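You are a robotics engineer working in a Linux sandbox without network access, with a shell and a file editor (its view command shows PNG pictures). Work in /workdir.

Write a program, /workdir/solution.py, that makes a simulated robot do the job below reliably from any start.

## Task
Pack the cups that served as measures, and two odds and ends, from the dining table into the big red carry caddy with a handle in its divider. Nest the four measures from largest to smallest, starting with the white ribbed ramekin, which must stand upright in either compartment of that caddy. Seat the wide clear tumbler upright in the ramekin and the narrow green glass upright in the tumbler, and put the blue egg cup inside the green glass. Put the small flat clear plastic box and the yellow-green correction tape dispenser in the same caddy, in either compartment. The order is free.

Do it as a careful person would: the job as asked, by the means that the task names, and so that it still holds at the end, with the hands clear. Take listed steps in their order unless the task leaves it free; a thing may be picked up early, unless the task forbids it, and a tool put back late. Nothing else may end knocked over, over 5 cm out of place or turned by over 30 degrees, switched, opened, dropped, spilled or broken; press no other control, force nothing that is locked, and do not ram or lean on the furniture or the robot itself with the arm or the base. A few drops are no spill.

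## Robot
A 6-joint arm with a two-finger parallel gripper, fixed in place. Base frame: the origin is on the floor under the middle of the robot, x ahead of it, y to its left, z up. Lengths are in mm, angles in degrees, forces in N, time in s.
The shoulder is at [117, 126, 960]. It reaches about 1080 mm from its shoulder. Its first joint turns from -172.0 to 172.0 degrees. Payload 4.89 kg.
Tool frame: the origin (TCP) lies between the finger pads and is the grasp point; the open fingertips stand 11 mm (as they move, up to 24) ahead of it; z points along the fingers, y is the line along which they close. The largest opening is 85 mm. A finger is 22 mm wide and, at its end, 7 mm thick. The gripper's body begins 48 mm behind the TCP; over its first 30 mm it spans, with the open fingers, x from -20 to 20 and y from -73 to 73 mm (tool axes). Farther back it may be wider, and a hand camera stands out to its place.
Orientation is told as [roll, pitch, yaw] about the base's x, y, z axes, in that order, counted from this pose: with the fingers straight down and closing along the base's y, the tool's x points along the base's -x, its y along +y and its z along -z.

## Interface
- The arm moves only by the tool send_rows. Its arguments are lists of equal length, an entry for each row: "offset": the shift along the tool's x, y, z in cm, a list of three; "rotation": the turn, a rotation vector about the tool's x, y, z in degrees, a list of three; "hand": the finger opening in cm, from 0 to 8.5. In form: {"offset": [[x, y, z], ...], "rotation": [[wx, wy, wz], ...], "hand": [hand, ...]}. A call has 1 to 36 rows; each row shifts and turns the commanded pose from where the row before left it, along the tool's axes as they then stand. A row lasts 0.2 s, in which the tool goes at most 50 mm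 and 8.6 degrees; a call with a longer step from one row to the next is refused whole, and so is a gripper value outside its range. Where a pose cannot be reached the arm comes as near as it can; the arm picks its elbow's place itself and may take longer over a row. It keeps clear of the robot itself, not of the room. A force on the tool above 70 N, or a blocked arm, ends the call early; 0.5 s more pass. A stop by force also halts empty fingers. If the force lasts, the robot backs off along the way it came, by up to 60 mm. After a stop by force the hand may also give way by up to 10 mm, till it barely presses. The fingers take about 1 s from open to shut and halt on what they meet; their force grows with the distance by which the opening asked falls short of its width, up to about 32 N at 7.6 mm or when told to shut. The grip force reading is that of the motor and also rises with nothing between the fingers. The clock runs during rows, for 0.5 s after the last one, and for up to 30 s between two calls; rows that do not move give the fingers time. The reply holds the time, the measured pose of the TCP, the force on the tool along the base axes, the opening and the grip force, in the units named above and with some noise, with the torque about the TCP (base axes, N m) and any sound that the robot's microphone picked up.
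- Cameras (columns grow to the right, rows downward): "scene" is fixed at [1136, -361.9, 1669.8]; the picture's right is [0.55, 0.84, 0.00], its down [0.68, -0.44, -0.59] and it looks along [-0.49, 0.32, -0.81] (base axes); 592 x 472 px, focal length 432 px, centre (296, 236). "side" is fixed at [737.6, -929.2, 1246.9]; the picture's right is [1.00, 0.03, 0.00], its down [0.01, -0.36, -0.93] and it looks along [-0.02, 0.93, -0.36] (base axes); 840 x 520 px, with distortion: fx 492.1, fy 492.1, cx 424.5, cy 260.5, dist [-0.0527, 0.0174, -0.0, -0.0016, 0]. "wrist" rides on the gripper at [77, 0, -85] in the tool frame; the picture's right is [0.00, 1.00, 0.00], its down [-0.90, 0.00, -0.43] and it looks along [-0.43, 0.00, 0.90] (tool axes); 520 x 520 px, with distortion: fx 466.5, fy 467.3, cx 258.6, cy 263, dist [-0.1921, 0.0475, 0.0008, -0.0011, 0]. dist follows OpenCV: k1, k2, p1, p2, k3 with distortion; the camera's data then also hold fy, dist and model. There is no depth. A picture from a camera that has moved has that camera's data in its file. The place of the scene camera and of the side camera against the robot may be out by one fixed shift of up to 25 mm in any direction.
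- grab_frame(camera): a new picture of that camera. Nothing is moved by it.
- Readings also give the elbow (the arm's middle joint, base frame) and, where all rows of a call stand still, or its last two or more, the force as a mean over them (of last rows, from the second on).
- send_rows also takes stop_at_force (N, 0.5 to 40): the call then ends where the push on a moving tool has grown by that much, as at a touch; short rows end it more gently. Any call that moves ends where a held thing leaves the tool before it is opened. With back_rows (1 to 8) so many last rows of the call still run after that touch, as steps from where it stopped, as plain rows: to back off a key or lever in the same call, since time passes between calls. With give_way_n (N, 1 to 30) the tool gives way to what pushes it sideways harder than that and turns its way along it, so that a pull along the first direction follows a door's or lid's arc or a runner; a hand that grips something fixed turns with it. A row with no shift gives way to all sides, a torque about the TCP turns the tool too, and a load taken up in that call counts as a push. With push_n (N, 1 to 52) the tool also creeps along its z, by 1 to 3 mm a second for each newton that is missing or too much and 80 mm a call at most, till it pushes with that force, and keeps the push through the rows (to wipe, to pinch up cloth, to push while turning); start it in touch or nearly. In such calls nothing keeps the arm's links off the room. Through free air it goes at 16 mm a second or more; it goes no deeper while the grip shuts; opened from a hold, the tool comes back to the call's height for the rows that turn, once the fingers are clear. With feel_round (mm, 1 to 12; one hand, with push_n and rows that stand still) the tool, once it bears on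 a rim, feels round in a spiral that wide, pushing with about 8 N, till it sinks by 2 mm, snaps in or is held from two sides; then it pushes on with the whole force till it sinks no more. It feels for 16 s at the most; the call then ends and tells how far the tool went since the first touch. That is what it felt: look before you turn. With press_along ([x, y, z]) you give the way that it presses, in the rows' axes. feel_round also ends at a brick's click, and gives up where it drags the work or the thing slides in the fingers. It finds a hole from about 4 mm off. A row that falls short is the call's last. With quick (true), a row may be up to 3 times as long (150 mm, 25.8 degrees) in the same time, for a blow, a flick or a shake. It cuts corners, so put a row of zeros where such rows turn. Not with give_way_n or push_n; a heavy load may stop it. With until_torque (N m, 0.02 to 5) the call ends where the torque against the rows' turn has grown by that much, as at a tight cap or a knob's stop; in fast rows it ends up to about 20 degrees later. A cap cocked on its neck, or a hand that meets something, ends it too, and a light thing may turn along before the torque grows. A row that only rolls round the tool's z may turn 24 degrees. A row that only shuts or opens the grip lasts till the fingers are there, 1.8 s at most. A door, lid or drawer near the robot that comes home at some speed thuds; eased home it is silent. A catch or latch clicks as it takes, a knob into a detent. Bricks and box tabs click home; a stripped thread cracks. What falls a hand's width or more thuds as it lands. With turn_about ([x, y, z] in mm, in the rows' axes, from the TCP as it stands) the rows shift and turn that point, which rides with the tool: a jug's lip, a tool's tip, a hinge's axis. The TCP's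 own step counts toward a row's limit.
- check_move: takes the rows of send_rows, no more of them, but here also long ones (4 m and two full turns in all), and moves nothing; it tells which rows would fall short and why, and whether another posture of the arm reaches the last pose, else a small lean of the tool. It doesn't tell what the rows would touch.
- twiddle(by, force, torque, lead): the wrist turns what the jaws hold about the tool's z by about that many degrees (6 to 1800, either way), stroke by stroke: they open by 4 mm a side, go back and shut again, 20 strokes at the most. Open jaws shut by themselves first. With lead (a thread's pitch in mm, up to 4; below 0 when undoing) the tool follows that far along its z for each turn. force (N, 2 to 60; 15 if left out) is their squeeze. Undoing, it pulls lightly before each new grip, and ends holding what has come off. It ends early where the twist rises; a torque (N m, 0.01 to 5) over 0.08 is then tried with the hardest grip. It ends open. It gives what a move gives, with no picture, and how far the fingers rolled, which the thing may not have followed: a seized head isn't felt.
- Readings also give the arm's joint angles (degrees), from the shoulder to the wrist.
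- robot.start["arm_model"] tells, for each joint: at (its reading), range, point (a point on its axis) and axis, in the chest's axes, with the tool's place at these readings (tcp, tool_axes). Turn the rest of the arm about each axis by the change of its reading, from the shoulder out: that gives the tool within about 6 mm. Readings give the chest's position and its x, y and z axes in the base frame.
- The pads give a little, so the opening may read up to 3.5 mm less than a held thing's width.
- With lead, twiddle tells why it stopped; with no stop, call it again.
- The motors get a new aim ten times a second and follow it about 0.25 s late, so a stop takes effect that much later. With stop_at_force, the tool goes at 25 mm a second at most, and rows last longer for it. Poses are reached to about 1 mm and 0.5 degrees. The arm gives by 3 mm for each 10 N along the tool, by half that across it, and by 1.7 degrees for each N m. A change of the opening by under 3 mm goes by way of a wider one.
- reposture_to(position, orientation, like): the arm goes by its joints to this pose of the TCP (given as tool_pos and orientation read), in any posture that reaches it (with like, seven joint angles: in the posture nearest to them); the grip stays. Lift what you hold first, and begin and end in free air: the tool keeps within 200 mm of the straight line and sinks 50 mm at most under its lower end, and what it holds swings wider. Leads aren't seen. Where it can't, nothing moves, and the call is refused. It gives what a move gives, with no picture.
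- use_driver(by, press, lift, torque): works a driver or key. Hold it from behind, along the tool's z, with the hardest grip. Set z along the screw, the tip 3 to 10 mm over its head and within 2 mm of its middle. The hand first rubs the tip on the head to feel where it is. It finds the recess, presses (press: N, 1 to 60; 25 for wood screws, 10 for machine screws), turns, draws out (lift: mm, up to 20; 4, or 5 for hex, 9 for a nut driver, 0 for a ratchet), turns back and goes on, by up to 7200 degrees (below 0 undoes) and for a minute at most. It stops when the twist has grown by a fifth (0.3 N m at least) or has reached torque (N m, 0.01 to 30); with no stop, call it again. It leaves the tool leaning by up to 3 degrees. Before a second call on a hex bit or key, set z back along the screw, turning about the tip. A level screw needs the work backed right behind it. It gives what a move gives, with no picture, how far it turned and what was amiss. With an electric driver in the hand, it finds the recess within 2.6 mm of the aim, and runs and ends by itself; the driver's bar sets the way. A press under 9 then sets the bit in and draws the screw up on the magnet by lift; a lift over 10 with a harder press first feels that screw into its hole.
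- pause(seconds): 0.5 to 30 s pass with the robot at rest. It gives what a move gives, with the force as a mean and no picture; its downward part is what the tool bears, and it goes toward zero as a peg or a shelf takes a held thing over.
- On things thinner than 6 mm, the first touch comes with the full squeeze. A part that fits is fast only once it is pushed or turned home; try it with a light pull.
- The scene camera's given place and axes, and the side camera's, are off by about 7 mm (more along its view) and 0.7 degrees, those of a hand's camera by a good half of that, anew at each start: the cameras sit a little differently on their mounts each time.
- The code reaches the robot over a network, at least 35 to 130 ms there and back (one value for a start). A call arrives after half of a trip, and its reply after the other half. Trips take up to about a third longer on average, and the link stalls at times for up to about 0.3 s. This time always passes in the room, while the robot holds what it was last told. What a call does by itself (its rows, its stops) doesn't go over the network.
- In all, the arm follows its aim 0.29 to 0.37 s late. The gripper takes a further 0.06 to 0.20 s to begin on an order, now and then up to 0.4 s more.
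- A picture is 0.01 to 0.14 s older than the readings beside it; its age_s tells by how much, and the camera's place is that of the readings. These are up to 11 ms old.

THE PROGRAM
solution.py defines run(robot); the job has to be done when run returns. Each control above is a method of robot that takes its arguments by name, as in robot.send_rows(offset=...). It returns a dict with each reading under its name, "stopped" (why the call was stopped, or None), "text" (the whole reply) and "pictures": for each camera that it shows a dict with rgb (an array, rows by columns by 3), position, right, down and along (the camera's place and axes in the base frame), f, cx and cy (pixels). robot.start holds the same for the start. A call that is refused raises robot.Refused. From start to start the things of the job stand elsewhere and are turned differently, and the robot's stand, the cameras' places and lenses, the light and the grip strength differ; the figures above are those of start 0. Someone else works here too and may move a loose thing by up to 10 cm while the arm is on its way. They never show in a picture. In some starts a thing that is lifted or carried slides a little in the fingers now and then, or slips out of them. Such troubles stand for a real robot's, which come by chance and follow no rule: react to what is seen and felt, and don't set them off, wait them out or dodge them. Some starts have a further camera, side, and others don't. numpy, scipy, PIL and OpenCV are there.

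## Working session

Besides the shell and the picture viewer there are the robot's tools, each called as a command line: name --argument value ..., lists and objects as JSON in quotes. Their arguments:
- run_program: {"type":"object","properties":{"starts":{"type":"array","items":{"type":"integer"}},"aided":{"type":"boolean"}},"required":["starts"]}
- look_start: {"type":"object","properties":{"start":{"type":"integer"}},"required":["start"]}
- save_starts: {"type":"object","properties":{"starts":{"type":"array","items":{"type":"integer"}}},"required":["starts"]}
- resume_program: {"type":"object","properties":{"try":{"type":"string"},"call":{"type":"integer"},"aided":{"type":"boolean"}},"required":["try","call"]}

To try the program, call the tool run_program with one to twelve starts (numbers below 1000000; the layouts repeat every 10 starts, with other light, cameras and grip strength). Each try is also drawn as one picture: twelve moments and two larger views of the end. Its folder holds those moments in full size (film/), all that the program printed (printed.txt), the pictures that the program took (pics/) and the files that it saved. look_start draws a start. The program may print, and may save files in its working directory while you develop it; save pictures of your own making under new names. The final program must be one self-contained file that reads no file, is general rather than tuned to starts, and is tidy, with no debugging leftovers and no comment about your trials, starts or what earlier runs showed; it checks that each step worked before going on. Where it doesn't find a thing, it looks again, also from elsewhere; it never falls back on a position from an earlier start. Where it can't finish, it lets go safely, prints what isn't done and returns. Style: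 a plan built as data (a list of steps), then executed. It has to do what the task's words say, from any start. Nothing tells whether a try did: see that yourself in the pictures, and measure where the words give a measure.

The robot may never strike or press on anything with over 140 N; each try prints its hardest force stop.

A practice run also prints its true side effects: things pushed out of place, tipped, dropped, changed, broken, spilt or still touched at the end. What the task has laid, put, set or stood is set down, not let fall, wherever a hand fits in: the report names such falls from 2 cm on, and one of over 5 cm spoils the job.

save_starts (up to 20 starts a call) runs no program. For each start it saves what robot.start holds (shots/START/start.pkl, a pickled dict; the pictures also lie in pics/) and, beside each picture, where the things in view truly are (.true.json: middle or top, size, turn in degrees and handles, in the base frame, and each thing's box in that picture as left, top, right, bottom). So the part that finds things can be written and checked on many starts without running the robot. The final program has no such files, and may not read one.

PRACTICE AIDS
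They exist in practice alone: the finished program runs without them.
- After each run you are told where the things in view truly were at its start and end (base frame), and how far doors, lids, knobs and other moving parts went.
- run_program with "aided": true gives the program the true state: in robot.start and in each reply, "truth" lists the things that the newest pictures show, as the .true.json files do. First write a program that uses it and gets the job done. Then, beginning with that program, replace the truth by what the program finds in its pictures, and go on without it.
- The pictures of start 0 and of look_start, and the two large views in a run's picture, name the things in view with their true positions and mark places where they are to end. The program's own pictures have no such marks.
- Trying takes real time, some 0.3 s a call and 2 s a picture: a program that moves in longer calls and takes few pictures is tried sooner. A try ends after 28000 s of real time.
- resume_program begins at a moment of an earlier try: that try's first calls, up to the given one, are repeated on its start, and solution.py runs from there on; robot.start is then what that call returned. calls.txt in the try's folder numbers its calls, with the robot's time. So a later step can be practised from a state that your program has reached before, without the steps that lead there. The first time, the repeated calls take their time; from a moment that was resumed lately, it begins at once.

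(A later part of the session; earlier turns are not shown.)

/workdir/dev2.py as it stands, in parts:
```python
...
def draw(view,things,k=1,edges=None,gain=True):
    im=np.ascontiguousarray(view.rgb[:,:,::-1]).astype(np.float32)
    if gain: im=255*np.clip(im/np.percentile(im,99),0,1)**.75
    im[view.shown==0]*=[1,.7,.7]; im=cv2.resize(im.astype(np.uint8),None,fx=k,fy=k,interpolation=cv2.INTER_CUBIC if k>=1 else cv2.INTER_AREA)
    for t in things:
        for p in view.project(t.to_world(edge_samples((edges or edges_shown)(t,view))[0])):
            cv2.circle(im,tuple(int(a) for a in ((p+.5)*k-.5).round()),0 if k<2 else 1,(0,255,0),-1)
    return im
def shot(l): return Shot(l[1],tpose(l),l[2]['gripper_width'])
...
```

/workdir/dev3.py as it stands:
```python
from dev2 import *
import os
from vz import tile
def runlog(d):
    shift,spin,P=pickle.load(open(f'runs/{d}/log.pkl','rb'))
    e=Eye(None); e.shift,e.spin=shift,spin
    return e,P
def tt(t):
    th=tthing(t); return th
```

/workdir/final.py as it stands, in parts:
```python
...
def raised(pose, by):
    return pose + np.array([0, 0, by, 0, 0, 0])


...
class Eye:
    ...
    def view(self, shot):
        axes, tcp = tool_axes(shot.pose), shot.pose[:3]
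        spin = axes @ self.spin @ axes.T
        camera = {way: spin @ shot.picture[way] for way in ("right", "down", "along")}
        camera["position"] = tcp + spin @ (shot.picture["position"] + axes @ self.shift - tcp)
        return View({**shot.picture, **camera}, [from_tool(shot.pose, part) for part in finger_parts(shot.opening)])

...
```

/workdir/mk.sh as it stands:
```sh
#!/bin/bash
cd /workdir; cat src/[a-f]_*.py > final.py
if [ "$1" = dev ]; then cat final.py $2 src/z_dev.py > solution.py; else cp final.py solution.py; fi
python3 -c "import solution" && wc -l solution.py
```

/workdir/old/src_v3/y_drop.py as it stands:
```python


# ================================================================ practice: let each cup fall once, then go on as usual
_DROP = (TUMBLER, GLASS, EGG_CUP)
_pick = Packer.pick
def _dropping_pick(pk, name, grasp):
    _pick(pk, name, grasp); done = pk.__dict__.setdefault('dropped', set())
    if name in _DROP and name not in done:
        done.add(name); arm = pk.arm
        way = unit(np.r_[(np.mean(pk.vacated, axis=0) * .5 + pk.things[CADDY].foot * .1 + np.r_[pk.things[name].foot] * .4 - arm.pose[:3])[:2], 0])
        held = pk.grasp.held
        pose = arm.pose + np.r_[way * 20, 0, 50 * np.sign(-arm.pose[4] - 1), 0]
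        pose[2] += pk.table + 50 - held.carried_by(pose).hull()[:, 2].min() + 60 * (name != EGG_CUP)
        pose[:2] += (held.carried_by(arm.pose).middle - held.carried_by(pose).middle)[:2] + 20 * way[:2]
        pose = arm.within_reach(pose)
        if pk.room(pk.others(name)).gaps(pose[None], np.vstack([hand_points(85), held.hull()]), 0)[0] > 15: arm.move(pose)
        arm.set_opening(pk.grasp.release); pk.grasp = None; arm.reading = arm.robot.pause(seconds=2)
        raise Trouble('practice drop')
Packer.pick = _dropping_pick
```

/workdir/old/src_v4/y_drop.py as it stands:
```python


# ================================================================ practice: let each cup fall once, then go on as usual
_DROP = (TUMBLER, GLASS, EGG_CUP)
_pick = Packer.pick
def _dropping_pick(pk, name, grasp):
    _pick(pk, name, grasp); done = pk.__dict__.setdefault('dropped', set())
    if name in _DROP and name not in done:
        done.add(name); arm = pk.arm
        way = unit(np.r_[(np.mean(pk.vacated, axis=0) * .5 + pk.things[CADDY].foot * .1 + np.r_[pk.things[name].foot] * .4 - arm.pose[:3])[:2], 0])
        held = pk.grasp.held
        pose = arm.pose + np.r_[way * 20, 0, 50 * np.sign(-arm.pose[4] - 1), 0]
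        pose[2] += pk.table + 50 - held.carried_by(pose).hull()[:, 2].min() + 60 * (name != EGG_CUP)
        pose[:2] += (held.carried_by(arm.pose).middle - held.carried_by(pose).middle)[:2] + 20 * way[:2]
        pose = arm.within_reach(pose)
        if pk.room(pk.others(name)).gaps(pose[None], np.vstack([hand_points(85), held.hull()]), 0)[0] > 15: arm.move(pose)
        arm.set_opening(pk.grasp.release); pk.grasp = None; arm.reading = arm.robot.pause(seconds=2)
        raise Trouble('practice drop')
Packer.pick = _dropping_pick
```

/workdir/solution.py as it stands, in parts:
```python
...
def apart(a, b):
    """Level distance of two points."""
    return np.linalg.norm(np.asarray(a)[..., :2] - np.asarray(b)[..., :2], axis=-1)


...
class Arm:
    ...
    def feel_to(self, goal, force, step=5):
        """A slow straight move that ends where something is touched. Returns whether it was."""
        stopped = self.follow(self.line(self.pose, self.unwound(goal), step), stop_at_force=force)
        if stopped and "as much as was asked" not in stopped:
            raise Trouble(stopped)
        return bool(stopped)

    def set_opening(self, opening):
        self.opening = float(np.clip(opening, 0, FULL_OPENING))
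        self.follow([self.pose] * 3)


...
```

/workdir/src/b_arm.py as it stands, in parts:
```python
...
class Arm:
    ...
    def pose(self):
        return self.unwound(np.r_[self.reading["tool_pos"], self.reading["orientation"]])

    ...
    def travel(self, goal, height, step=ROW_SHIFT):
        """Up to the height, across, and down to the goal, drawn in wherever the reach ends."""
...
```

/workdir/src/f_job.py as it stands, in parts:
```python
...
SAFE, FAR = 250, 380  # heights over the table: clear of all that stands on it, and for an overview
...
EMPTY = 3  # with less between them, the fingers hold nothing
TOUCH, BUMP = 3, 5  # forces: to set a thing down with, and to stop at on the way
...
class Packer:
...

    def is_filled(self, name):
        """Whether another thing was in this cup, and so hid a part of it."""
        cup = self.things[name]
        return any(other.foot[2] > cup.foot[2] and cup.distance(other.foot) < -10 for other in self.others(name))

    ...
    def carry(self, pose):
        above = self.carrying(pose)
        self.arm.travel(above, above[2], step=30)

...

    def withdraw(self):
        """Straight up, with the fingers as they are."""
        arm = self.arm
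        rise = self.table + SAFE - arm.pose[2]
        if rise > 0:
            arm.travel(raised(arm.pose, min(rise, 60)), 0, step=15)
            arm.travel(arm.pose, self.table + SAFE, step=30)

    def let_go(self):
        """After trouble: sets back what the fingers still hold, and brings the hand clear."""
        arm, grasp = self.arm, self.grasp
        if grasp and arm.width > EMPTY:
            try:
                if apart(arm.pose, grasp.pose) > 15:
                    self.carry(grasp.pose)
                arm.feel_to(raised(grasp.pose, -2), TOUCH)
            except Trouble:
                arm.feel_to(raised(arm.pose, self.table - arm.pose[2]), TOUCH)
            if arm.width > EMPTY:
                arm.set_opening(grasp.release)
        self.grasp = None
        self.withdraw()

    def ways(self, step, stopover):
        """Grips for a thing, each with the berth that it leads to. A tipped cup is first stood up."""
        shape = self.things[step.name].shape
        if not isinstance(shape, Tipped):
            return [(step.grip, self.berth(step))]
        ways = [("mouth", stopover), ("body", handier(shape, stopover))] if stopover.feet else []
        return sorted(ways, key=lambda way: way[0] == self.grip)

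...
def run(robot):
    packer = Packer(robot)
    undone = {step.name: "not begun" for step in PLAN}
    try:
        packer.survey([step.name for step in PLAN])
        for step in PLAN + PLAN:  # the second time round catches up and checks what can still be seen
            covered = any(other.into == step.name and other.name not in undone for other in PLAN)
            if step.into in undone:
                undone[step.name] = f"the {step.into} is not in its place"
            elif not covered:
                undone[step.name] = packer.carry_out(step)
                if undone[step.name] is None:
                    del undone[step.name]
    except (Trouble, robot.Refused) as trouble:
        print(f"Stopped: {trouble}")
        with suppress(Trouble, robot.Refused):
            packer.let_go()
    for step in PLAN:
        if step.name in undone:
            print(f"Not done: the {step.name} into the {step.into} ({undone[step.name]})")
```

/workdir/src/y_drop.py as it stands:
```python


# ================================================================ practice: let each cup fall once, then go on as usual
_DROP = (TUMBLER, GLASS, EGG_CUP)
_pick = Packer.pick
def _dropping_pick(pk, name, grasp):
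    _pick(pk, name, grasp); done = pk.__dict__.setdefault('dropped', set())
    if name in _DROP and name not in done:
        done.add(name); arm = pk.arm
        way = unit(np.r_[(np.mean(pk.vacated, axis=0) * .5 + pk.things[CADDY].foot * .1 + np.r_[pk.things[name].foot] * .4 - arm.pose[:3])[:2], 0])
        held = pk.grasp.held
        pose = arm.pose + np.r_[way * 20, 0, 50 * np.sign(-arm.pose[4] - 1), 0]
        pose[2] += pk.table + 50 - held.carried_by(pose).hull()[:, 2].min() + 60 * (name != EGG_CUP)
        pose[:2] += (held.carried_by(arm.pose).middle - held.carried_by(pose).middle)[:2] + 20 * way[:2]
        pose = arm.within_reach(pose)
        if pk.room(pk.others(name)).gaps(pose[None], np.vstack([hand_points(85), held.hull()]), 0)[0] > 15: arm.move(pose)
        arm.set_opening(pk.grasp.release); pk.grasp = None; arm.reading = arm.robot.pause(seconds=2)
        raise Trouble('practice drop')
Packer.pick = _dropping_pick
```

View /workdir/runs/018_start57/film.png

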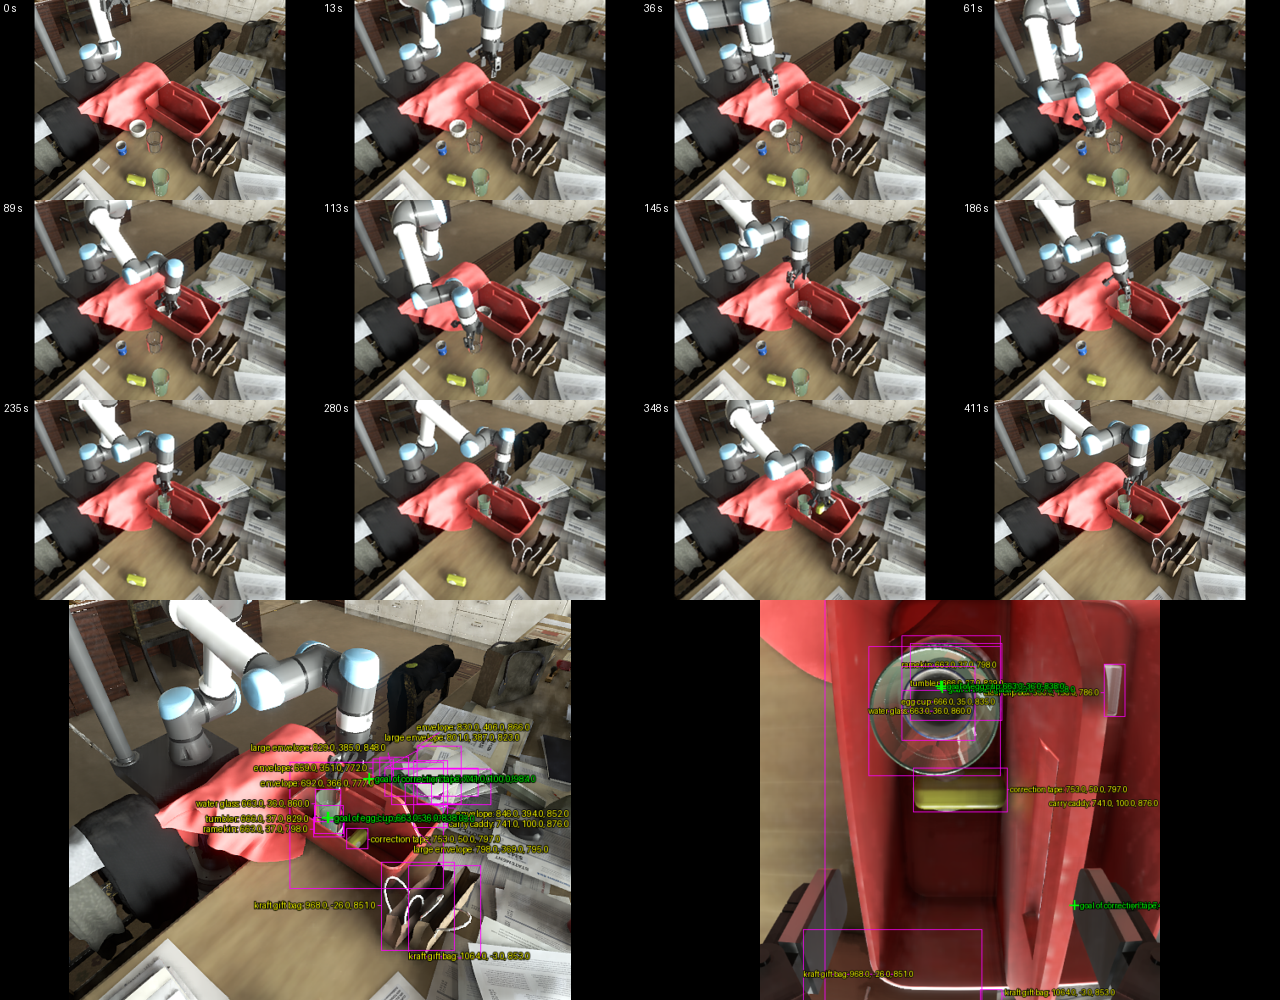

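```bash
cd /workdir; python - <<'E'
p='src/f_job.py'; s=open(p).read()
a='''                if undone[step.name] is None:
                    del undone[step.name]
'''
assert s.count(a)==1
s=s.replace(a,a+'''        packer.withdraw(FAR)
''')
a=s[s.index("    def withdraw(self):"):s.index("    def let_go(self):")]
s=s.replace(a,'''    def withdraw(self, height=SAFE):
        """Straight up to that height over the table, with the fingers as they are."""
        arm = self.arm
        rise = self.table + height - arm.pose[2]
        if rise > 0:
            arm.travel(raised(arm.pose, min(rise, 60)), 0, step=15)
            arm.travel(raised(arm.pose, self.table + height - arm.pose[2]), 0, step=30)

''')
open(p,'w').write(s)
E
sed -n '/def travel/,/def settle/p' src/b_arm.py; diff <(sed -n '/def withdraw/,/def let_go/p' old/src_v4/f_job.py) <(sed -n '/def withdraw/,/def let_go/p' src/f_job.py)
```

```text
    def travel(self, goal, height, step=ROW_SHIFT):
        """Up to the height, across, and down to the goal, drawn in wherever the reach ends."""
        start, goal = self.pose, self.unwound(goal)
        corners = [start, raised(start, max(height - start[2], 0)), raised(goal, max(height - goal[2], 0)), goal]
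        poses = []
        for a, b in zip(corners, corners[1:]):
            if np.abs(a - b).max() > 1:
                poses += self.line(a, b, step) + [b]
        self.glide([self.within_reach(pose, LEAST_SPARE) for pose in poses or [goal]])

    def settle(self, goal, within=0.7):
1,2c1,2
<     def withdraw(self):
<         """Straight up, with the fingers as they are."""
---
>     def withdraw(self, height=SAFE):
>         """Straight up to that height over the table, with the fingers as they are."""
4c4
<         rise = self.table + SAFE - arm.pose[2]
---
>         rise = self.table + height - arm.pose[2]
7c7
<             arm.travel(arm.pose, self.table + SAFE, step=30)
---
>             arm.travel(raised(arm.pose, self.table + height - arm.pose[2]), 0, step=30)
```

```bash
cd /workdir; ./mk.sh dev src/y_drop.py
```

```text
1411 solution.py
```

run_program --starts '[40,41,43,46,49]' --aided true

```text
start 40: the program ran to its end; ended at 1070 s after 577 calls; force stops 0; side effects: none; picture: runs/019_start40/film.png
truly, at the start (base frame, mm): ramekin middle [621.0, -180.0, 795.0], turned 179.0 degrees; carry caddy middle [741.0, 50.0, 876.0], turned 0.0 degrees; tumbler middle [760.0, -200.0, 816.0], turned 180.0 degrees; water glass middle [937.0, -361.0, 835.0], turned 154.0 degrees; egg cup middle [650.0, -320.0, 801.0], turned 180.0 degrees; clear clip box middle [635.0, -437.0, 781.0], turned -175.0 degrees; correction tape middle [809.0, -370.0, 792.0], turned -32.0 degrees; coral t-shirt middle [370.0, -26.0, 806.0], its own corners (two of the hem, then the upper outer ends) [[433.0, 281.0, 705.0], [243.0, 229.0, 627.0], [261.0, -245.0, 614.0], [647.0, -141.0, 771.0]], the middle of its top edge [397.0, -283.0, 822.0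], 56% lying open
truly, at the end (base frame, mm): ramekin middle [667.0, -12.0, 798.0], turned -117.0 degrees; carry caddy middle [747.0, 51.0, 876.0], turned 1.0 degrees; tumbler middle [668.0, -14.0, 829.0], turned -136.0 degrees; water glass middle [666.0, -14.0, 860.0], turned -124.0 degrees; egg cup middle [668.0, -17.0, 835.0], turned 80.0 degrees; clear clip box middle [664.0, 113.0, 786.0], turned 90.0 degrees; correction tape middle [828.0, -10.0, 789.0], turned 90.0 degrees; kraft gift bag middle [968.0, -76.0, 851.0], turned -96.0 degrees; kraft gift bag middle [1064.0, -52.0, 853.0], turned -94.0 degrees
 300.2 sight green glass False 0.05 [ 938.  -360.7  768.8] err[137.  -92.7  31.8] tilt88
 305.0 sight green glass False 0.39 [1033.3 -403.5  768.8] err[ 232.3 -135.5    0.8] tilt88
 323.6 tipped green glass [ 802.5 -267.7  768.8] -179 -1 err[1.5 0.3 0.8] tilt88
 369.9 tipped green glass [ 633.2 -177.8  768.8] 149 -1 err[ 1.2 -0.8 -0.2] tilt89
 424.0 sight green glass False -0.03 [ 631.2 -178.5  768.8] err[-55.8  -0.5  -1.2] tilt0
 505.2 TROUBLE ['carry_out:egg cup'] pick:egg cup practice drop [ 631.9 -303.3  882.4    0.4  -49.9    4.6] 3.3
 517.2 sight egg cup False 0.20 [ 650.9 -319.8  768.8] err[-88.1 -23.8   6.8] tilt86
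 521.5 tipped egg cup [ 740.4 -295.9  768.8] -175 -1 err[1.4 0.1 0.8] tilt86
 573.8 tipped egg cup [ 652.1 -315.9  768.8] -136 -1 err[1.1 1.1 0.8] tilt86
 779.9 TROUBLE ['carry_out:correction tape'] check_load it is not in the fingers [ 810.3 -367.2 1053.9    0.1   -9.6  -3
 794.8 sight correction tape False 0.19 [ 810.4 -370.1  768.8] err[-19.6 -24.1   6.2] tilt90
 826.5 landing -0.24 [783.2 -16.7 814.6   0.    5.5 -89.2]
 922.0 TROUBLE ['carry_out:correction tape'] put:correction tape it does not go all the way down [782.3  -2.6 960.    0.
1070.2 end

start 41: the program ran to its end; ended at 681 s after 390 calls; force stops 0; side effects: none; picture: runs/019_start41/film.png
truly, at the start (base frame, mm): ramekin middle [621.0, -130.0, 795.0], turned 179.0 degrees; carry caddy middle [741.0, 100.0, 876.0], turned 0.0 degrees; tumbler middle [760.0, -150.0, 816.0], turned 180.0 degrees; water glass middle [922.0, -257.0, 835.0], turned 138.0 degrees; egg cup middle [650.0, -270.0, 801.0], turned 180.0 degrees; clear clip box middle [635.0, -387.0, 781.0], turned -175.0 degrees; correction tape middle [831.0, -253.0, 792.0], turned -78.0 degrees
truly, at the end (base frame, mm): ramekin middle [660.0, 36.0, 798.0], turned -119.0 degrees; carry caddy middle [740.0, 99.0, 876.0], turned 0.0 degrees; tumbler middle [662.0, 35.0, 829.0], turned 122.0 degrees; water glass middle [661.0, 36.0, 860.0], turned 91.0 degrees; egg cup middle [664.0, 34.0, 835.0], turned 82.0 degrees; clear clip box middle [662.0, 161.0, 786.0], turned 89.0 degrees; correction tape middle [782.0, 40.0, 797.0], turned -90.0 degrees; kraft gift bag middle [968.0, -26.0, 851.0], turned -96.0 degrees; kraft gift bag middle [1064.0, -2.0, 853.0], turned -94.0 degrees
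  35.9 survey table 770.0 [ 5.  -4.2 -5. ] [-4.  -0.9  8.9] missing []
 127.2 TROUBLE ['carry_out:tumbler'] pick:tumbler practice drop [ 769.8 -127.9  955.6   -0.1   40.2   21.8] 85.3
 137.9 sight tumbler False 0.02 [ 759.6 -150.3  770. ] err[138.6  45.7   8. ] tilt87
 142.0 tipped tumbler [ 621.7 -195.7  770. ] -155 1 err[0.7 0.3 2. ] tilt87
 263.7 TROUBLE ['carry_out:green glass'] pick:green glass practice drop [ 741.8 -179.4  977.7    0.1   39.7    4.8] 79.5
 274.2 sight green glass False -0.05 [ 922.3 -257.   770. ] err[143.3 -79.   33. ] tilt88
 293.4 tipped green glass [ 779.9 -178.3  769.8] 4 1 err[ 0.9 -0.3  1.8] tilt88
 339.4 tipped green glass [ 623.9 -135.   770. ] -15 1 err[1.9 0.  2. ] tilt89
 354.6 TROUBLE ['carry_out:green glass'] pick:green glass stopped in row 7: the held thing left the tool; the commanded 
 361.5 sight green glass False 0.05 [ 622.9 -134.5  770. ] err[-138.1   35.5  -31. ] tilt0
 450.8 TROUBLE ['carry_out:egg cup'] pick:egg cup practice drop [ 633.6 -259.2  880.6    0.1  -49.9    9.2] 2.7
 680.5 end

start 43: the program ran to its end; ended at 879 s after 496 calls; force stops 0; side effects: none; picture: runs/019_start43/film.png
truly, at the start (base frame, mm): ramekin middle [383.0, -566.0, 795.0], turned 134.0 degrees; carry caddy middle [630.0, -488.0, 876.0], turned -45.0 degrees; tumbler middle [467.0, -679.0, 816.0], turned 135.0 degrees; water glass middle [431.0, -792.0, 835.0], turned 105.0 degrees; egg cup middle [304.0, -686.0, 801.0], turned 135.0 degrees; clear clip box middle [210.0, -758.0, 781.0], turned 140.0 degrees; correction tape middle [493.0, -892.0, 792.0], turned 3.0 degrees; gym towel middle [-181.0, -582.0, 871.0], its own corners [[-155.0, -737.0, 894.0], [-35.0, -601.0, 849.0], [-178.0, -475.0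, 773.0], [-330.0, -564.0, 824.0]], 72% lying open; navy jacket middle [-254.0, -700.0, 771.0], turned 47.0 degrees
truly, at the end (base frame, mm): ramekin middle [527.0, -478.0, 798.0], turned -160.0 degrees; carry caddy middle [629.0, -490.0, 876.0], turned -44.0 degrees; tumbler middle [529.0, -478.0, 829.0], turned -177.0 degrees; water glass middle [532.0, -477.0, 860.0], turned 173.0 degrees; egg cup middle [535.0, -478.0, 835.0], turned -94.0 degrees; clear clip box middle [616.0, -391.0, 786.0], turned -135.0 degrees; correction tape middle [619.0, -559.0, 797.0], turned 46.0 degrees; kraft gift bag middle [702.0, -738.0, 851.0], turned -141.0 degrees; kraft gift bag middle [786.0, -789.0, 853.0], turned -139.0 degrees
 135.9 sight tumbler False 0.04 [ 466.2 -678.6  769.2] err[144.2 -96.6   8.2] tilt88
 153.4 tipped tumbler [ 321.9 -580.7  768.8] 156 1 err[-0.1  1.3  1.8] tilt88
 163.5 TROUBLE ['carry_out:tumbler'] pick:tumbler the fingers met something on their way down [ 293.2 -567.5  827.9   -0
 178.3 tipped tumbler [ 322.4 -580.9  768.8] 156 1 err[0.4 1.1 1.8] tilt88
 226.7 tipped tumbler [ 466.6 -679.4  769.2] 135 1 err[0.6 0.6 1.2] tilt87
 347.2 TROUBLE ['carry_out:green glass'] pick:green glass practice drop [ 392.3 -622.8  975.7    0.2   45.5  -28.5] 80.3
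 357.2 sight green glass False -0.04 [ 431.3 -791.6  769.2] err[   8.3 -149.6   32.2] tilt88
 361.8 tipped green glass [ 424.  -643.   769.2] 152 -1 err[ 1.  -1.   1.2] tilt88
 415.1 tipped green glass [ 465.3 -679.4  769.2] -16 -1 err[-0.7  0.6  2.2] tilt88
 538.3 TROUBLE ['carry_out:egg cup'] pick:egg cup practice drop [ 294.5 -672.8  881.1   -0.1  -50.   -36.2] 3.2
 549.8 sight egg cup False 0.27 [ 301.3 -697.4  769.2] err[-59.7  39.6   7.2] tilt86
 553.5 tipped egg cup [ 361.4 -738.2  769.2] 126 -1 err[ 0.4 -1.2  1.2] tilt86
 602.8 tipped egg cup [ 302.5 -701.7  769.2] -163 -1 err[ 0.5 -0.7  1.2] tilt86
 879.3 end

start 46: the program ran to its end; ended at 1042 s after 610 calls; force stops 0; side effects: glass tipped; picture: runs/019_start46/film.png
truly, at the start (base frame, mm): ramekin middle [621.0, -180.0, 795.0], turned 179.0 degrees; carry caddy middle [741.0, 50.0, 876.0], turned 0.0 degrees; tumbler middle [760.0, -200.0, 816.0], turned 180.0 degrees; water glass middle [815.0, -417.0, 835.0], turned 118.0 degrees; egg cup middle [650.0, -320.0, 801.0], turned 180.0 degrees; clear clip box middle [635.0, -437.0, 781.0], turned -175.0 degrees; correction tape middle [915.0, -361.0, 792.0], turned 117.0 degrees; gym towel middle [233.0, -589.0, 871.0], its own corners [[362.0, -681.0, 894.0], [350.0, -499.0, 849.0], [160.0, -512.0, 773.0], [116.0, -682.0, 824.0]], 72% lying open
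truly, at the end (base frame, mm): ramekin middle [660.0, -18.0, 798.0], turned -118.0 degrees; carry caddy middle [742.0, 48.0, 876.0], turned 1.0 degrees; tumbler middle [659.0, -18.0, 829.0], turned -124.0 degrees; water glass middle [680.0, -381.0, 802.0], turned 98.0 degrees; egg cup middle [649.0, -320.0, 801.0], turned 178.0 degrees; clear clip box middle [635.0, -442.0, 781.0], turned -172.0 degrees; correction tape middle [658.0, 110.0, 797.0], turned 91.0 degrees; envelope middle [659.0, 301.0, 772.0], turned -92.0 degrees; envelope middle [692.0, 316.0, 777.0], turned -80.0 degrees; large envelope middle [829.0, 335.0, 848.0], turned -124.0 degrees; envelope middle [830.0, 357.0, 866.0], turned -76.0 degrees; envelope middle [792.0, 334.0, 818.0], turned -115.0 degrees; envelope middle [841.0, 359.0, 869.0], turned -110.0 degrees; coral t-shirt middle [370.0, -26.0, 806.0], its own corners (two of the hem, then the upper outer ends) [[433.0, 281.0, 705.0], [243.0, 230.0, 627.0], [262.0, -246.0, 614.0], [647.0, -141.0, 771.0]], the middle of its top edge [397.0, -283.0, 822.0], 56% lying open; large envelope middle [801.0, 337.0, 823.0], turned -131.0 degrees; envelope middle [823.0, 364.0, 858.0], turned -138.0 degrees
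Not done: the green glass into the tumbler (the hand has no room or no reach to take it)
Not done: the egg cup into the green glass (the green glass is not in its place)
Not done: the clear box into the carry caddy (the hand has no room or no reach to take it)
 800.3 TROUBLE ['carry_out:green glass'] move_thing:green glass the hand has no room or no reach to take it [ 653.2 -356
 811.7 tipped green glass [ 680.1 -380.3  767.8] 7 -1 err[ 0.1  0.7 -0.2] tilt88
 811.7 TROUBLE ['carry_out:green glass'] move_thing:green glass the hand has no room or no reach to take it [ 654.3 -355
 821.0 RESULT green glass the hand has no room or no reach to take it
 823.9 TROUBLE ['carry_out:clear box'] move_thing:clear box the hand has no room or no reach to take it [ 597.8 -404.  1
 846.9 TROUBLE ['carry_out:clear box'] move_thing:clear box the hand has no room or no reach to take it [ 598.7 -400.3 1
 872.1 TROUBLE ['carry_out:clear box'] move_thing:clear box the hand has no room or no reach to take it [ 599.  -402.7 1
 897.7 TROUBLE ['carry_out:clear box'] move_thing:clear box the hand has no room or no reach to take it [ 600.2 -401.3 1
 923.2 TROUBLE ['carry_out:clear box'] move_thing:clear box the hand has no room or no reach to take it [ 601.  -400.2 1
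 950.5 TROUBLE ['carry_out:clear box'] move_thing:clear box the hand has no room or no reach to take it [ 597.2 -404.4 1
 975.4 TROUBLE ['carry_out:clear box'] move_thing:clear box the hand has no room or no reach to take it [ 602.4 -402.6 1
1000.7 TROUBLE ['carry_out:clear box'] move_thing:clear box the hand has no room or no reach to take it [ 600.9 -403.5 1
1025.0 RESULT clear box the hand has no room or no reach to take it
1042.1 end

start 49: the program ran to its end; ended at 766 s after 443 calls; force stops 0; side effects: none; picture: runs/019_start49/film.png
truly, at the start (base frame, mm): ramekin middle [621.0, -130.0, 795.0], turned 179.0 degrees; carry caddy middle [741.0, 100.0, 876.0], turned 0.0 degrees; tumbler middle [760.0, -150.0, 816.0], turned 180.0 degrees; water glass middle [930.0, -283.0, 835.0], turned 126.0 degrees; egg cup middle [650.0, -270.0, 801.0], turned 180.0 degrees; clear clip box middle [635.0, -388.0, 781.0], turned -175.0 degrees; correction tape middle [805.0, -284.0, 792.0], turned 108.0 degrees
truly, at the end (base frame, mm): ramekin middle [662.0, 37.0, 798.0], turned -119.0 degrees; carry caddy middle [742.0, 99.0, 876.0], turned 0.0 degrees; tumbler middle [662.0, 35.0, 829.0], turned -89.0 degrees; water glass middle [661.0, 37.0, 860.0], turned 135.0 degrees; egg cup middle [658.0, 38.0, 835.0], turned 82.0 degrees; clear clip box middle [659.0, 162.0, 786.0], turned 100.0 degrees; correction tape middle [781.0, 38.0, 797.0], turned 90.0 degrees; kraft gift bag middle [968.0, -26.0, 851.0], turned -96.0 degrees; kraft gift bag middle [1064.0, -3.0, 853.0], turned -94.0 degrees
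  35.5 survey table 769.2 [ 1.2  3.  -3.5] [ 0.9 -0.9  0.4] missing []
 128.0 TROUBLE ['carry_out:tumbler'] pick:tumbler practice drop [ 769.2 -127.4  954.6   -0.4   39.8   21.9] 85.1
 138.3 sight tumbler False 0.01 [ 759.3 -150.5  769.2] err[126.3  42.5   7.2] tilt87
 155.8 tipped tumbler [ 633.7 -192.9  769. ] 26 -1 err[0.7 0.1 1. ] tilt87
 199.3 tipped tumbler [ 748.1 -152.7  769.2] 1 -1 err[ 0.1 -1.7  1.2] tilt87
 254.3 TROUBLE ['carry_out:tumbler'] approach:tumbler it is no longer where it was [ 759.4 -146.3  891.7    0.   -10.1  
 266.0 sight tumbler False 0.06 [ 757.5 -148.8  769.2] err[-3.5 54.2 -0.8] tilt0
 341.0 TROUBLE ['carry_out:green glass'] pick:green glass practice drop [ 774.  -199.3  978.7   -0.3   35.2   18.3] 80.0
 351.5 sight green glass False 0.09 [ 929.9 -283.4  769.2] err[112.9 -96.4  32.2] tilt88
 371.5 tipped green glass [ 818.6 -187.1  769. ] 20 1 err[ 1.6 -0.1  1. ] tilt88
 418.7 tipped green glass [ 759.2 -149.5  769.2] -89 1 err[ 0.2 -0.5  2.2] tilt88
 537.1 TROUBLE ['carry_out:egg cup'] pick:egg cup practice drop [ 636.1 -261.3  879.1    0.4  -50.     8.4] 3.6
 765.6 end
```

```bash
cd /workdir; awk '$1>775' runs/019_start40/log.txt | grep -E "TROUBLE|grasp|landing|RESULT|sight corr|search|feel|load|opening" | sed 's/^ *//; s/array//; s/  */ /g' | cut -c1-150 | head -48; cat > t_a.py <<'E'
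from dev3 import *
e,P=runlog('019_start40')
idx=[i for i,l in enumerate(P) if 885<l[2]['time_s']<1015 and 'check_load' in l[0]]; print(idx,[round(P[i][2]['time_s']) for i in idx])
ims=[draw(e.view(shot(P[i])),[],0.75) for i in idx][:4]
cv2.imwrite('t_a.png',np.hstack(ims))
E
python t_a.py
```

```text
775.7 opening 0 29.8 43.9
779.9 TROUBLE ['carry_out:correction tape'] check_load it is not in the fingers [ 810.3 -367.2 1053.9 0.1 -9.6 -32.6] 0.6
794.8 sight correction tape False 0.19 [ 810.4 -370.1 768.8] err[-19.6 -24.1 6.2] tilt90
794.8 search correction tape 2 (([ 832.1, -346.5, 768.8]), 149, 'Block', 28, [0.74, 2.0, 2.17], 'err[ 2.1 -0.5 -2.2] tilt90')
798.4 sight correction tape True 0.77 [ 831.9 -346.7 768.8] err[ 1.9 -0.7 -2.2] tilt90
814.1 grasp [ 831.7 -347. 796.9 0. -10. 329.2] shift [ 0.2 -0.5 0. ] mid [ 2. 0. 14.] err[ 2.1 -1.2 -2.2] tilt90
820.2 feel False left [ 1.2 0.1 -0.4 0.4 0.3 -0.1]
822.1 opening 0 44.7 42.7
826.5 load correction tape mid [ 4.6 -0.1 28.4] tilt 15.2 err[ 2.3 -1.3 -4.5] tilt89
826.5 landing -0.24 [783.2 -16.7 814.6 0. 5.5 -89.2]
826.5 landing 1.0 [ 808.8 -362.9 810.6 0. 5.5 105. ]
841.3 feel False left [-0.5 -0. -0.2 0.2 -0.4 0.4]
841.3 load correction tape mid [ 4.5 -0.1 28.7] tilt 0.5 err[-0.9 1.3 -2.7] tilt90
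845.7 feel True left [-0.2 0.2 12.8 -0.3 -0.1 -0.1]
847.4 opening 57 56.8 0.0
865.8 sight correction tape True 0.69 [ 812.4 -371. 768.8] err[ 1.4 -0. -2.2] tilt90
883.9 grasp [ 811.8 -372.6 796.9 0. -10. 285.2] shift [-0.5 -2. 0. ] mid [ 2. 0. 14.] err[ 0.9 -2. -2.2] tilt90
887.7 feel False left [ 0.1 -0.7 1.5 0. -0.1 0.2]
889.6 opening 0 45.0 42.8
893.9 load correction tape mid [ 4. -0. 25.3] tilt 0.1 err[ 1. -3.4 -6.8] tilt90
893.9 landing 0.67 [783.3 -10.1 812.6 0. -10. 90.8]
904.4 feel False left [ 0.7 2.6 -0. -0.1 0.1 -0.1]
904.4 load correction tape mid [ 6. 0. 25.] tilt 10.6 err[ 0.1 0.9 -2.1] tilt90
911.6 feel True left [ 1. -0.6 97.7 0.1 0. -0.2]
914.3 feel False left [ 0.5 0.6 0.6 -0. 0.1 -0.2]
914.3 load correction tape mid [ 6. 0. 25.] tilt 0.1 err[-0.2 0.8 -1.3] tilt90
920.3 feel True left [ 0.6 -1.4 98. -0. 0. -0.1]
922.0 TROUBLE ['carry_out:correction tape'] put:correction tape it does not go all the way down [782.3 -2.6 960. 0.1 0.3 90.7] 44.8
939.8 feel True left [ 0.7 1.9 20.8 -0.3 0.1 0.3]
941.5 opening 57 57.5 0.1
960.2 sight correction tape True 0.67 [ 814.1 -368.9 768.8] err[ 1.1 0.1 -2.2] tilt90
984.0 grasp [ 812. -367.1 796.9 0. -10. 106.1] shift [-2.2 2.2 0. ] mid [ 2. 0. 14.] err[-1.1 2.4 -2.2] tilt90
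989.0 feel False left [-1.2 -0.5 0.6 -0.2 -0.1 0.3]
990.9 opening 0 44.9 42.6
995.1 load correction tape mid [ 2.1 0. 14.7] tilt 0.3 err[-0.9 2.4 -2.6] tilt90
995.1 landing 0.67 [826.9 -7.1 801.6 -0. -10. 90.4]
1003.8 feel False left [ 1.1 1.6 1.6 -0.1 0. -0.2]
1003.8 load correction tape mid [ 2. 0. 14.] tilt 0.1 err[ 0. 1.9 -1.9] tilt90
1014.0 feel True left [ 0.7 -1.4 12.9 0. 0. -0.2]
1015.5 opening 57 57.4 0.1
1032.4 sight correction tape True 0.73 [828.4 -10. 772.9] err[ 0.4 -0. -2.1] tilt90
1032.4 RESULT correction tape None
1038.9 RESULT egg cup None
1052.2 RESULT clear box None
1066.5 sight correction tape True 0.73 [828.4 -10. 773.1] err[ 0.4 -0. -1.9] tilt90
1066.5 RESULT correction tape None
[148, 149, 150, 157, 158] [894, 904, 914, 995, 1004]
```

View /workdir/t_a.png

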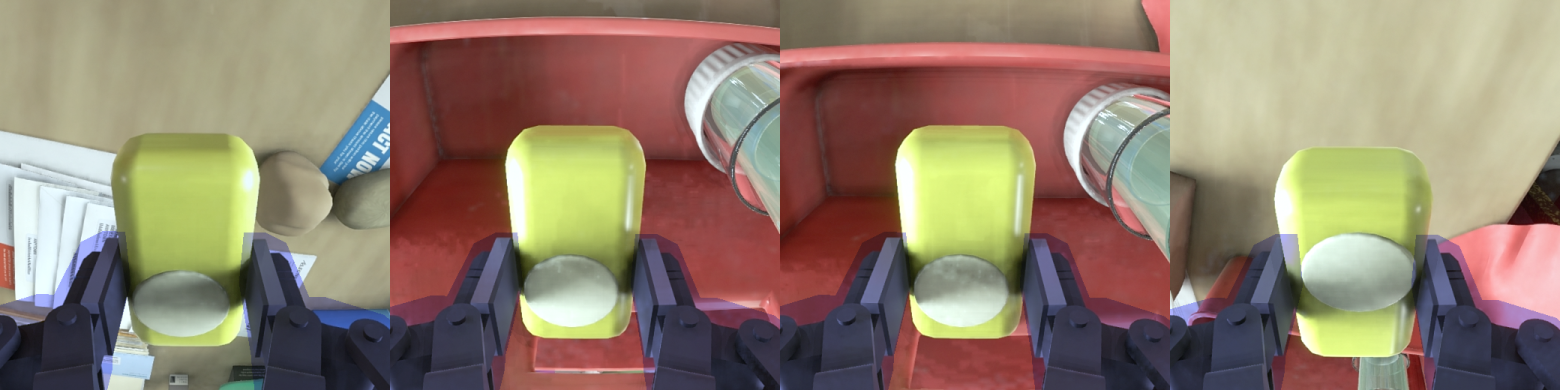

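```bash
cd /workdir; python - <<'E'
p='src/f_job.py'; s=open(p).read()
a=s[s.index("    def let_go(self):"):s.index("    def ways(self, step, stopover):")]
s=s.replace(a,'''    def set_back(self):
        """Lowers the held thing to where it was taken or, failing that, where the hand is."""
        arm, origin = self.arm, self.grasp.pose
        try:
            if apart(arm.pose, origin) > 15:
                self.carry(origin)
            arm.feel_to(raised(origin, -2), TOUCH)
        except Trouble:
            if self.is_holding():
                arm.feel_to(raised(arm.pose, self.table - arm.pose[2]), TOUCH)

    def let_go(self):
        """After trouble: sets back what the fingers still hold, and brings the hand clear."""
        if self.is_holding():
            with suppress(Trouble):
                self.set_back()
        if self.is_holding():
            self.arm.set_opening(self.grasp.release)
        self.grasp = None
        self.withdraw()

''')
a='''    def is_filled(self, name):'''
s=s.replace(a,'''    def is_holding(self):
        return self.grasp is not None and self.arm.width > EMPTY

'''+a)
open(p,'w').write(s)
E
./mk.sh; cp -r src old/src_v5; cp solution.py old/final_v5.py; awk 'length>120{print FILENAME": "FNR": "length}' solution.py; echo "-- suspicious words:"; grep -nEi "truth|open\(|pickle|debug|trial|earlier|start [0-9]|practice|TODO|sleep" solution.py; echo "-- prints:"; grep -n "print(" solution.py; echo "-- comments:"; grep -n "#" solution.py | grep -v -- "----" | sed 's/^\([0-9]*\):.*# /\1: /' | cut -c1-115; python - <<'E'
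import ast,re
s=open('/workdir/solution.py').read(); t=ast.parse(s); names=set()
for n in ast.walk(t):
    if isinstance(n,(ast.FunctionDef,ast.ClassDef)): names.add(n.name)
    if isinstance(n,ast.Name) and isinstance(n.ctx,ast.Store): names.add(n.id)
    if isinstance(n,ast.alias): names.add((n.asname or n.name))
print('unused',[n for n in names if len(re.findall(r'\b'+n+r'\b',s))<2])
E
```

```text
1328 solution.py
-- suspicious words:
-- prints:
1323:        print(f"Stopped: {trouble}")
1328:            print(f"Not done: the {step.name} into the {step.into} ({undone[step.name]})")
-- comments:
109: A test on red, green and blue, and the least share of a thing's pixels that passes it.
118: Each shape has its origin in the middle of its foot. It tells its outline from above, its sharp
119: edges that show from any side, points on its hull, and how far a point is from it.
125: outer radius at the top
126: outer radius at the bottom
128: height of the inner floor
130: radius and height of each bend in its wall
154: 1 with its mouth along x, -1 against it
215: of the rim
217: by so much the walls draw in toward the floor
220: its level top; from there it slopes down to the rim
221: from the divider's middle to the middle of a compartment
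253: The ways in which each thing can stand or lie, the usual one first.
319: of the reach
461: around the joints of the wrist and the end of the forearm
463: over a grasp, for a last look
464: a finger's pad, lying on its face
535: Where the tool goes, its openings to come in with, to hold with and to let go with, the width
536: that it reads while it holds, and the thing in the tool frame.
539: Where a thing may be set down: the feet and yaws to choose from, the room around them, how far
540: above the foot lies the rim that it has to pass, and the point that the wrist keeps toward.
544: spread much harder, the fingertips fold in
756: Ways in which a fit may move a thing: a shift and a rotation vector in one row.
759: scores
761: The score is the mean edge along a thing's lines, lengthwise or crosswise, whichever is less.
762: Shown tells in how many whole pictures' worth it is in sight; colour is 1 where it just has enough.
880: in the tool frame
942: the usual height, a first guess until the table is measured
943: heights over the table: clear of all that stands on it, and for an overview
944: so far someone may have moved a thing
945: so far a cup that has slipped may end up from the places where things were taken
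946: to either side; beyond that the arm would meet the robot's body
948: with less between them, the fingers hold nothing
949: forces: to set a thing down with, and to stop at on the way
950: the knuckles meet the glass's rim when the egg cup is this far from its floor
959: nothing has fallen over yet
960: name: the thing as last seen or left
961: places on the table from which a thing has been taken
962: poses of the grasps and landings of the step in hand
963: the kind of grip that was tried last
964: the grasp in use
1007: along the compartment, so that no wall hides it
1109: spread fingers centre their load, but read the same without it
1207: a thing that has slid since the look touches down early
1313: the second time round catches up and checks what can still be seen
unused []
```

```bash
cd /workdir && ls && wc -l solution.py && cmp solution.py old/final_v5.py && echo same; cat mk.sh
```

```text
cal_all.pkl
cal_own.pkl
cal_true.pkl
dev.py
dev2.py
dev3.py
exp1.py
final.py
lib0.py
lie_cases.pkl
load.txt
mk.sh
old
pics
runs
shots
show_truth.py
solution.py
src
start0
t_a.png
t_a.py
t_all.py
t_box.py
t_cad.py
t_cal.py
t_clut.py
t_feas.py
t_first.py
t_fp.png
t_fp.py
t_geo.py
t_lie.py
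t_lie2.py
t_lie3.py
t_lie4.py
t_lie5.py
t_lie6.py
t_lie7.py
t_load.py
t_near.py
t_pad.py
t_pad2.py
t_plan.py
t_prof.py
t_sag.png
t_sag.py
t_scene.py
t_search.py
t_shift.py
t_stat.py
t_truecal.py
t_tum.py
t_v1.py
t_v2.py
v
v1.png
vz.py
1328 solution.py
same
#!/bin/bash
cd /workdir; cat src/[a-f]_*.py > final.py
if [ "$1" = dev ]; then cat final.py $2 src/z_dev.py > solution.py; else cp final.py solution.py; fi
python3 -c "import solution" && wc -l solution.py
```

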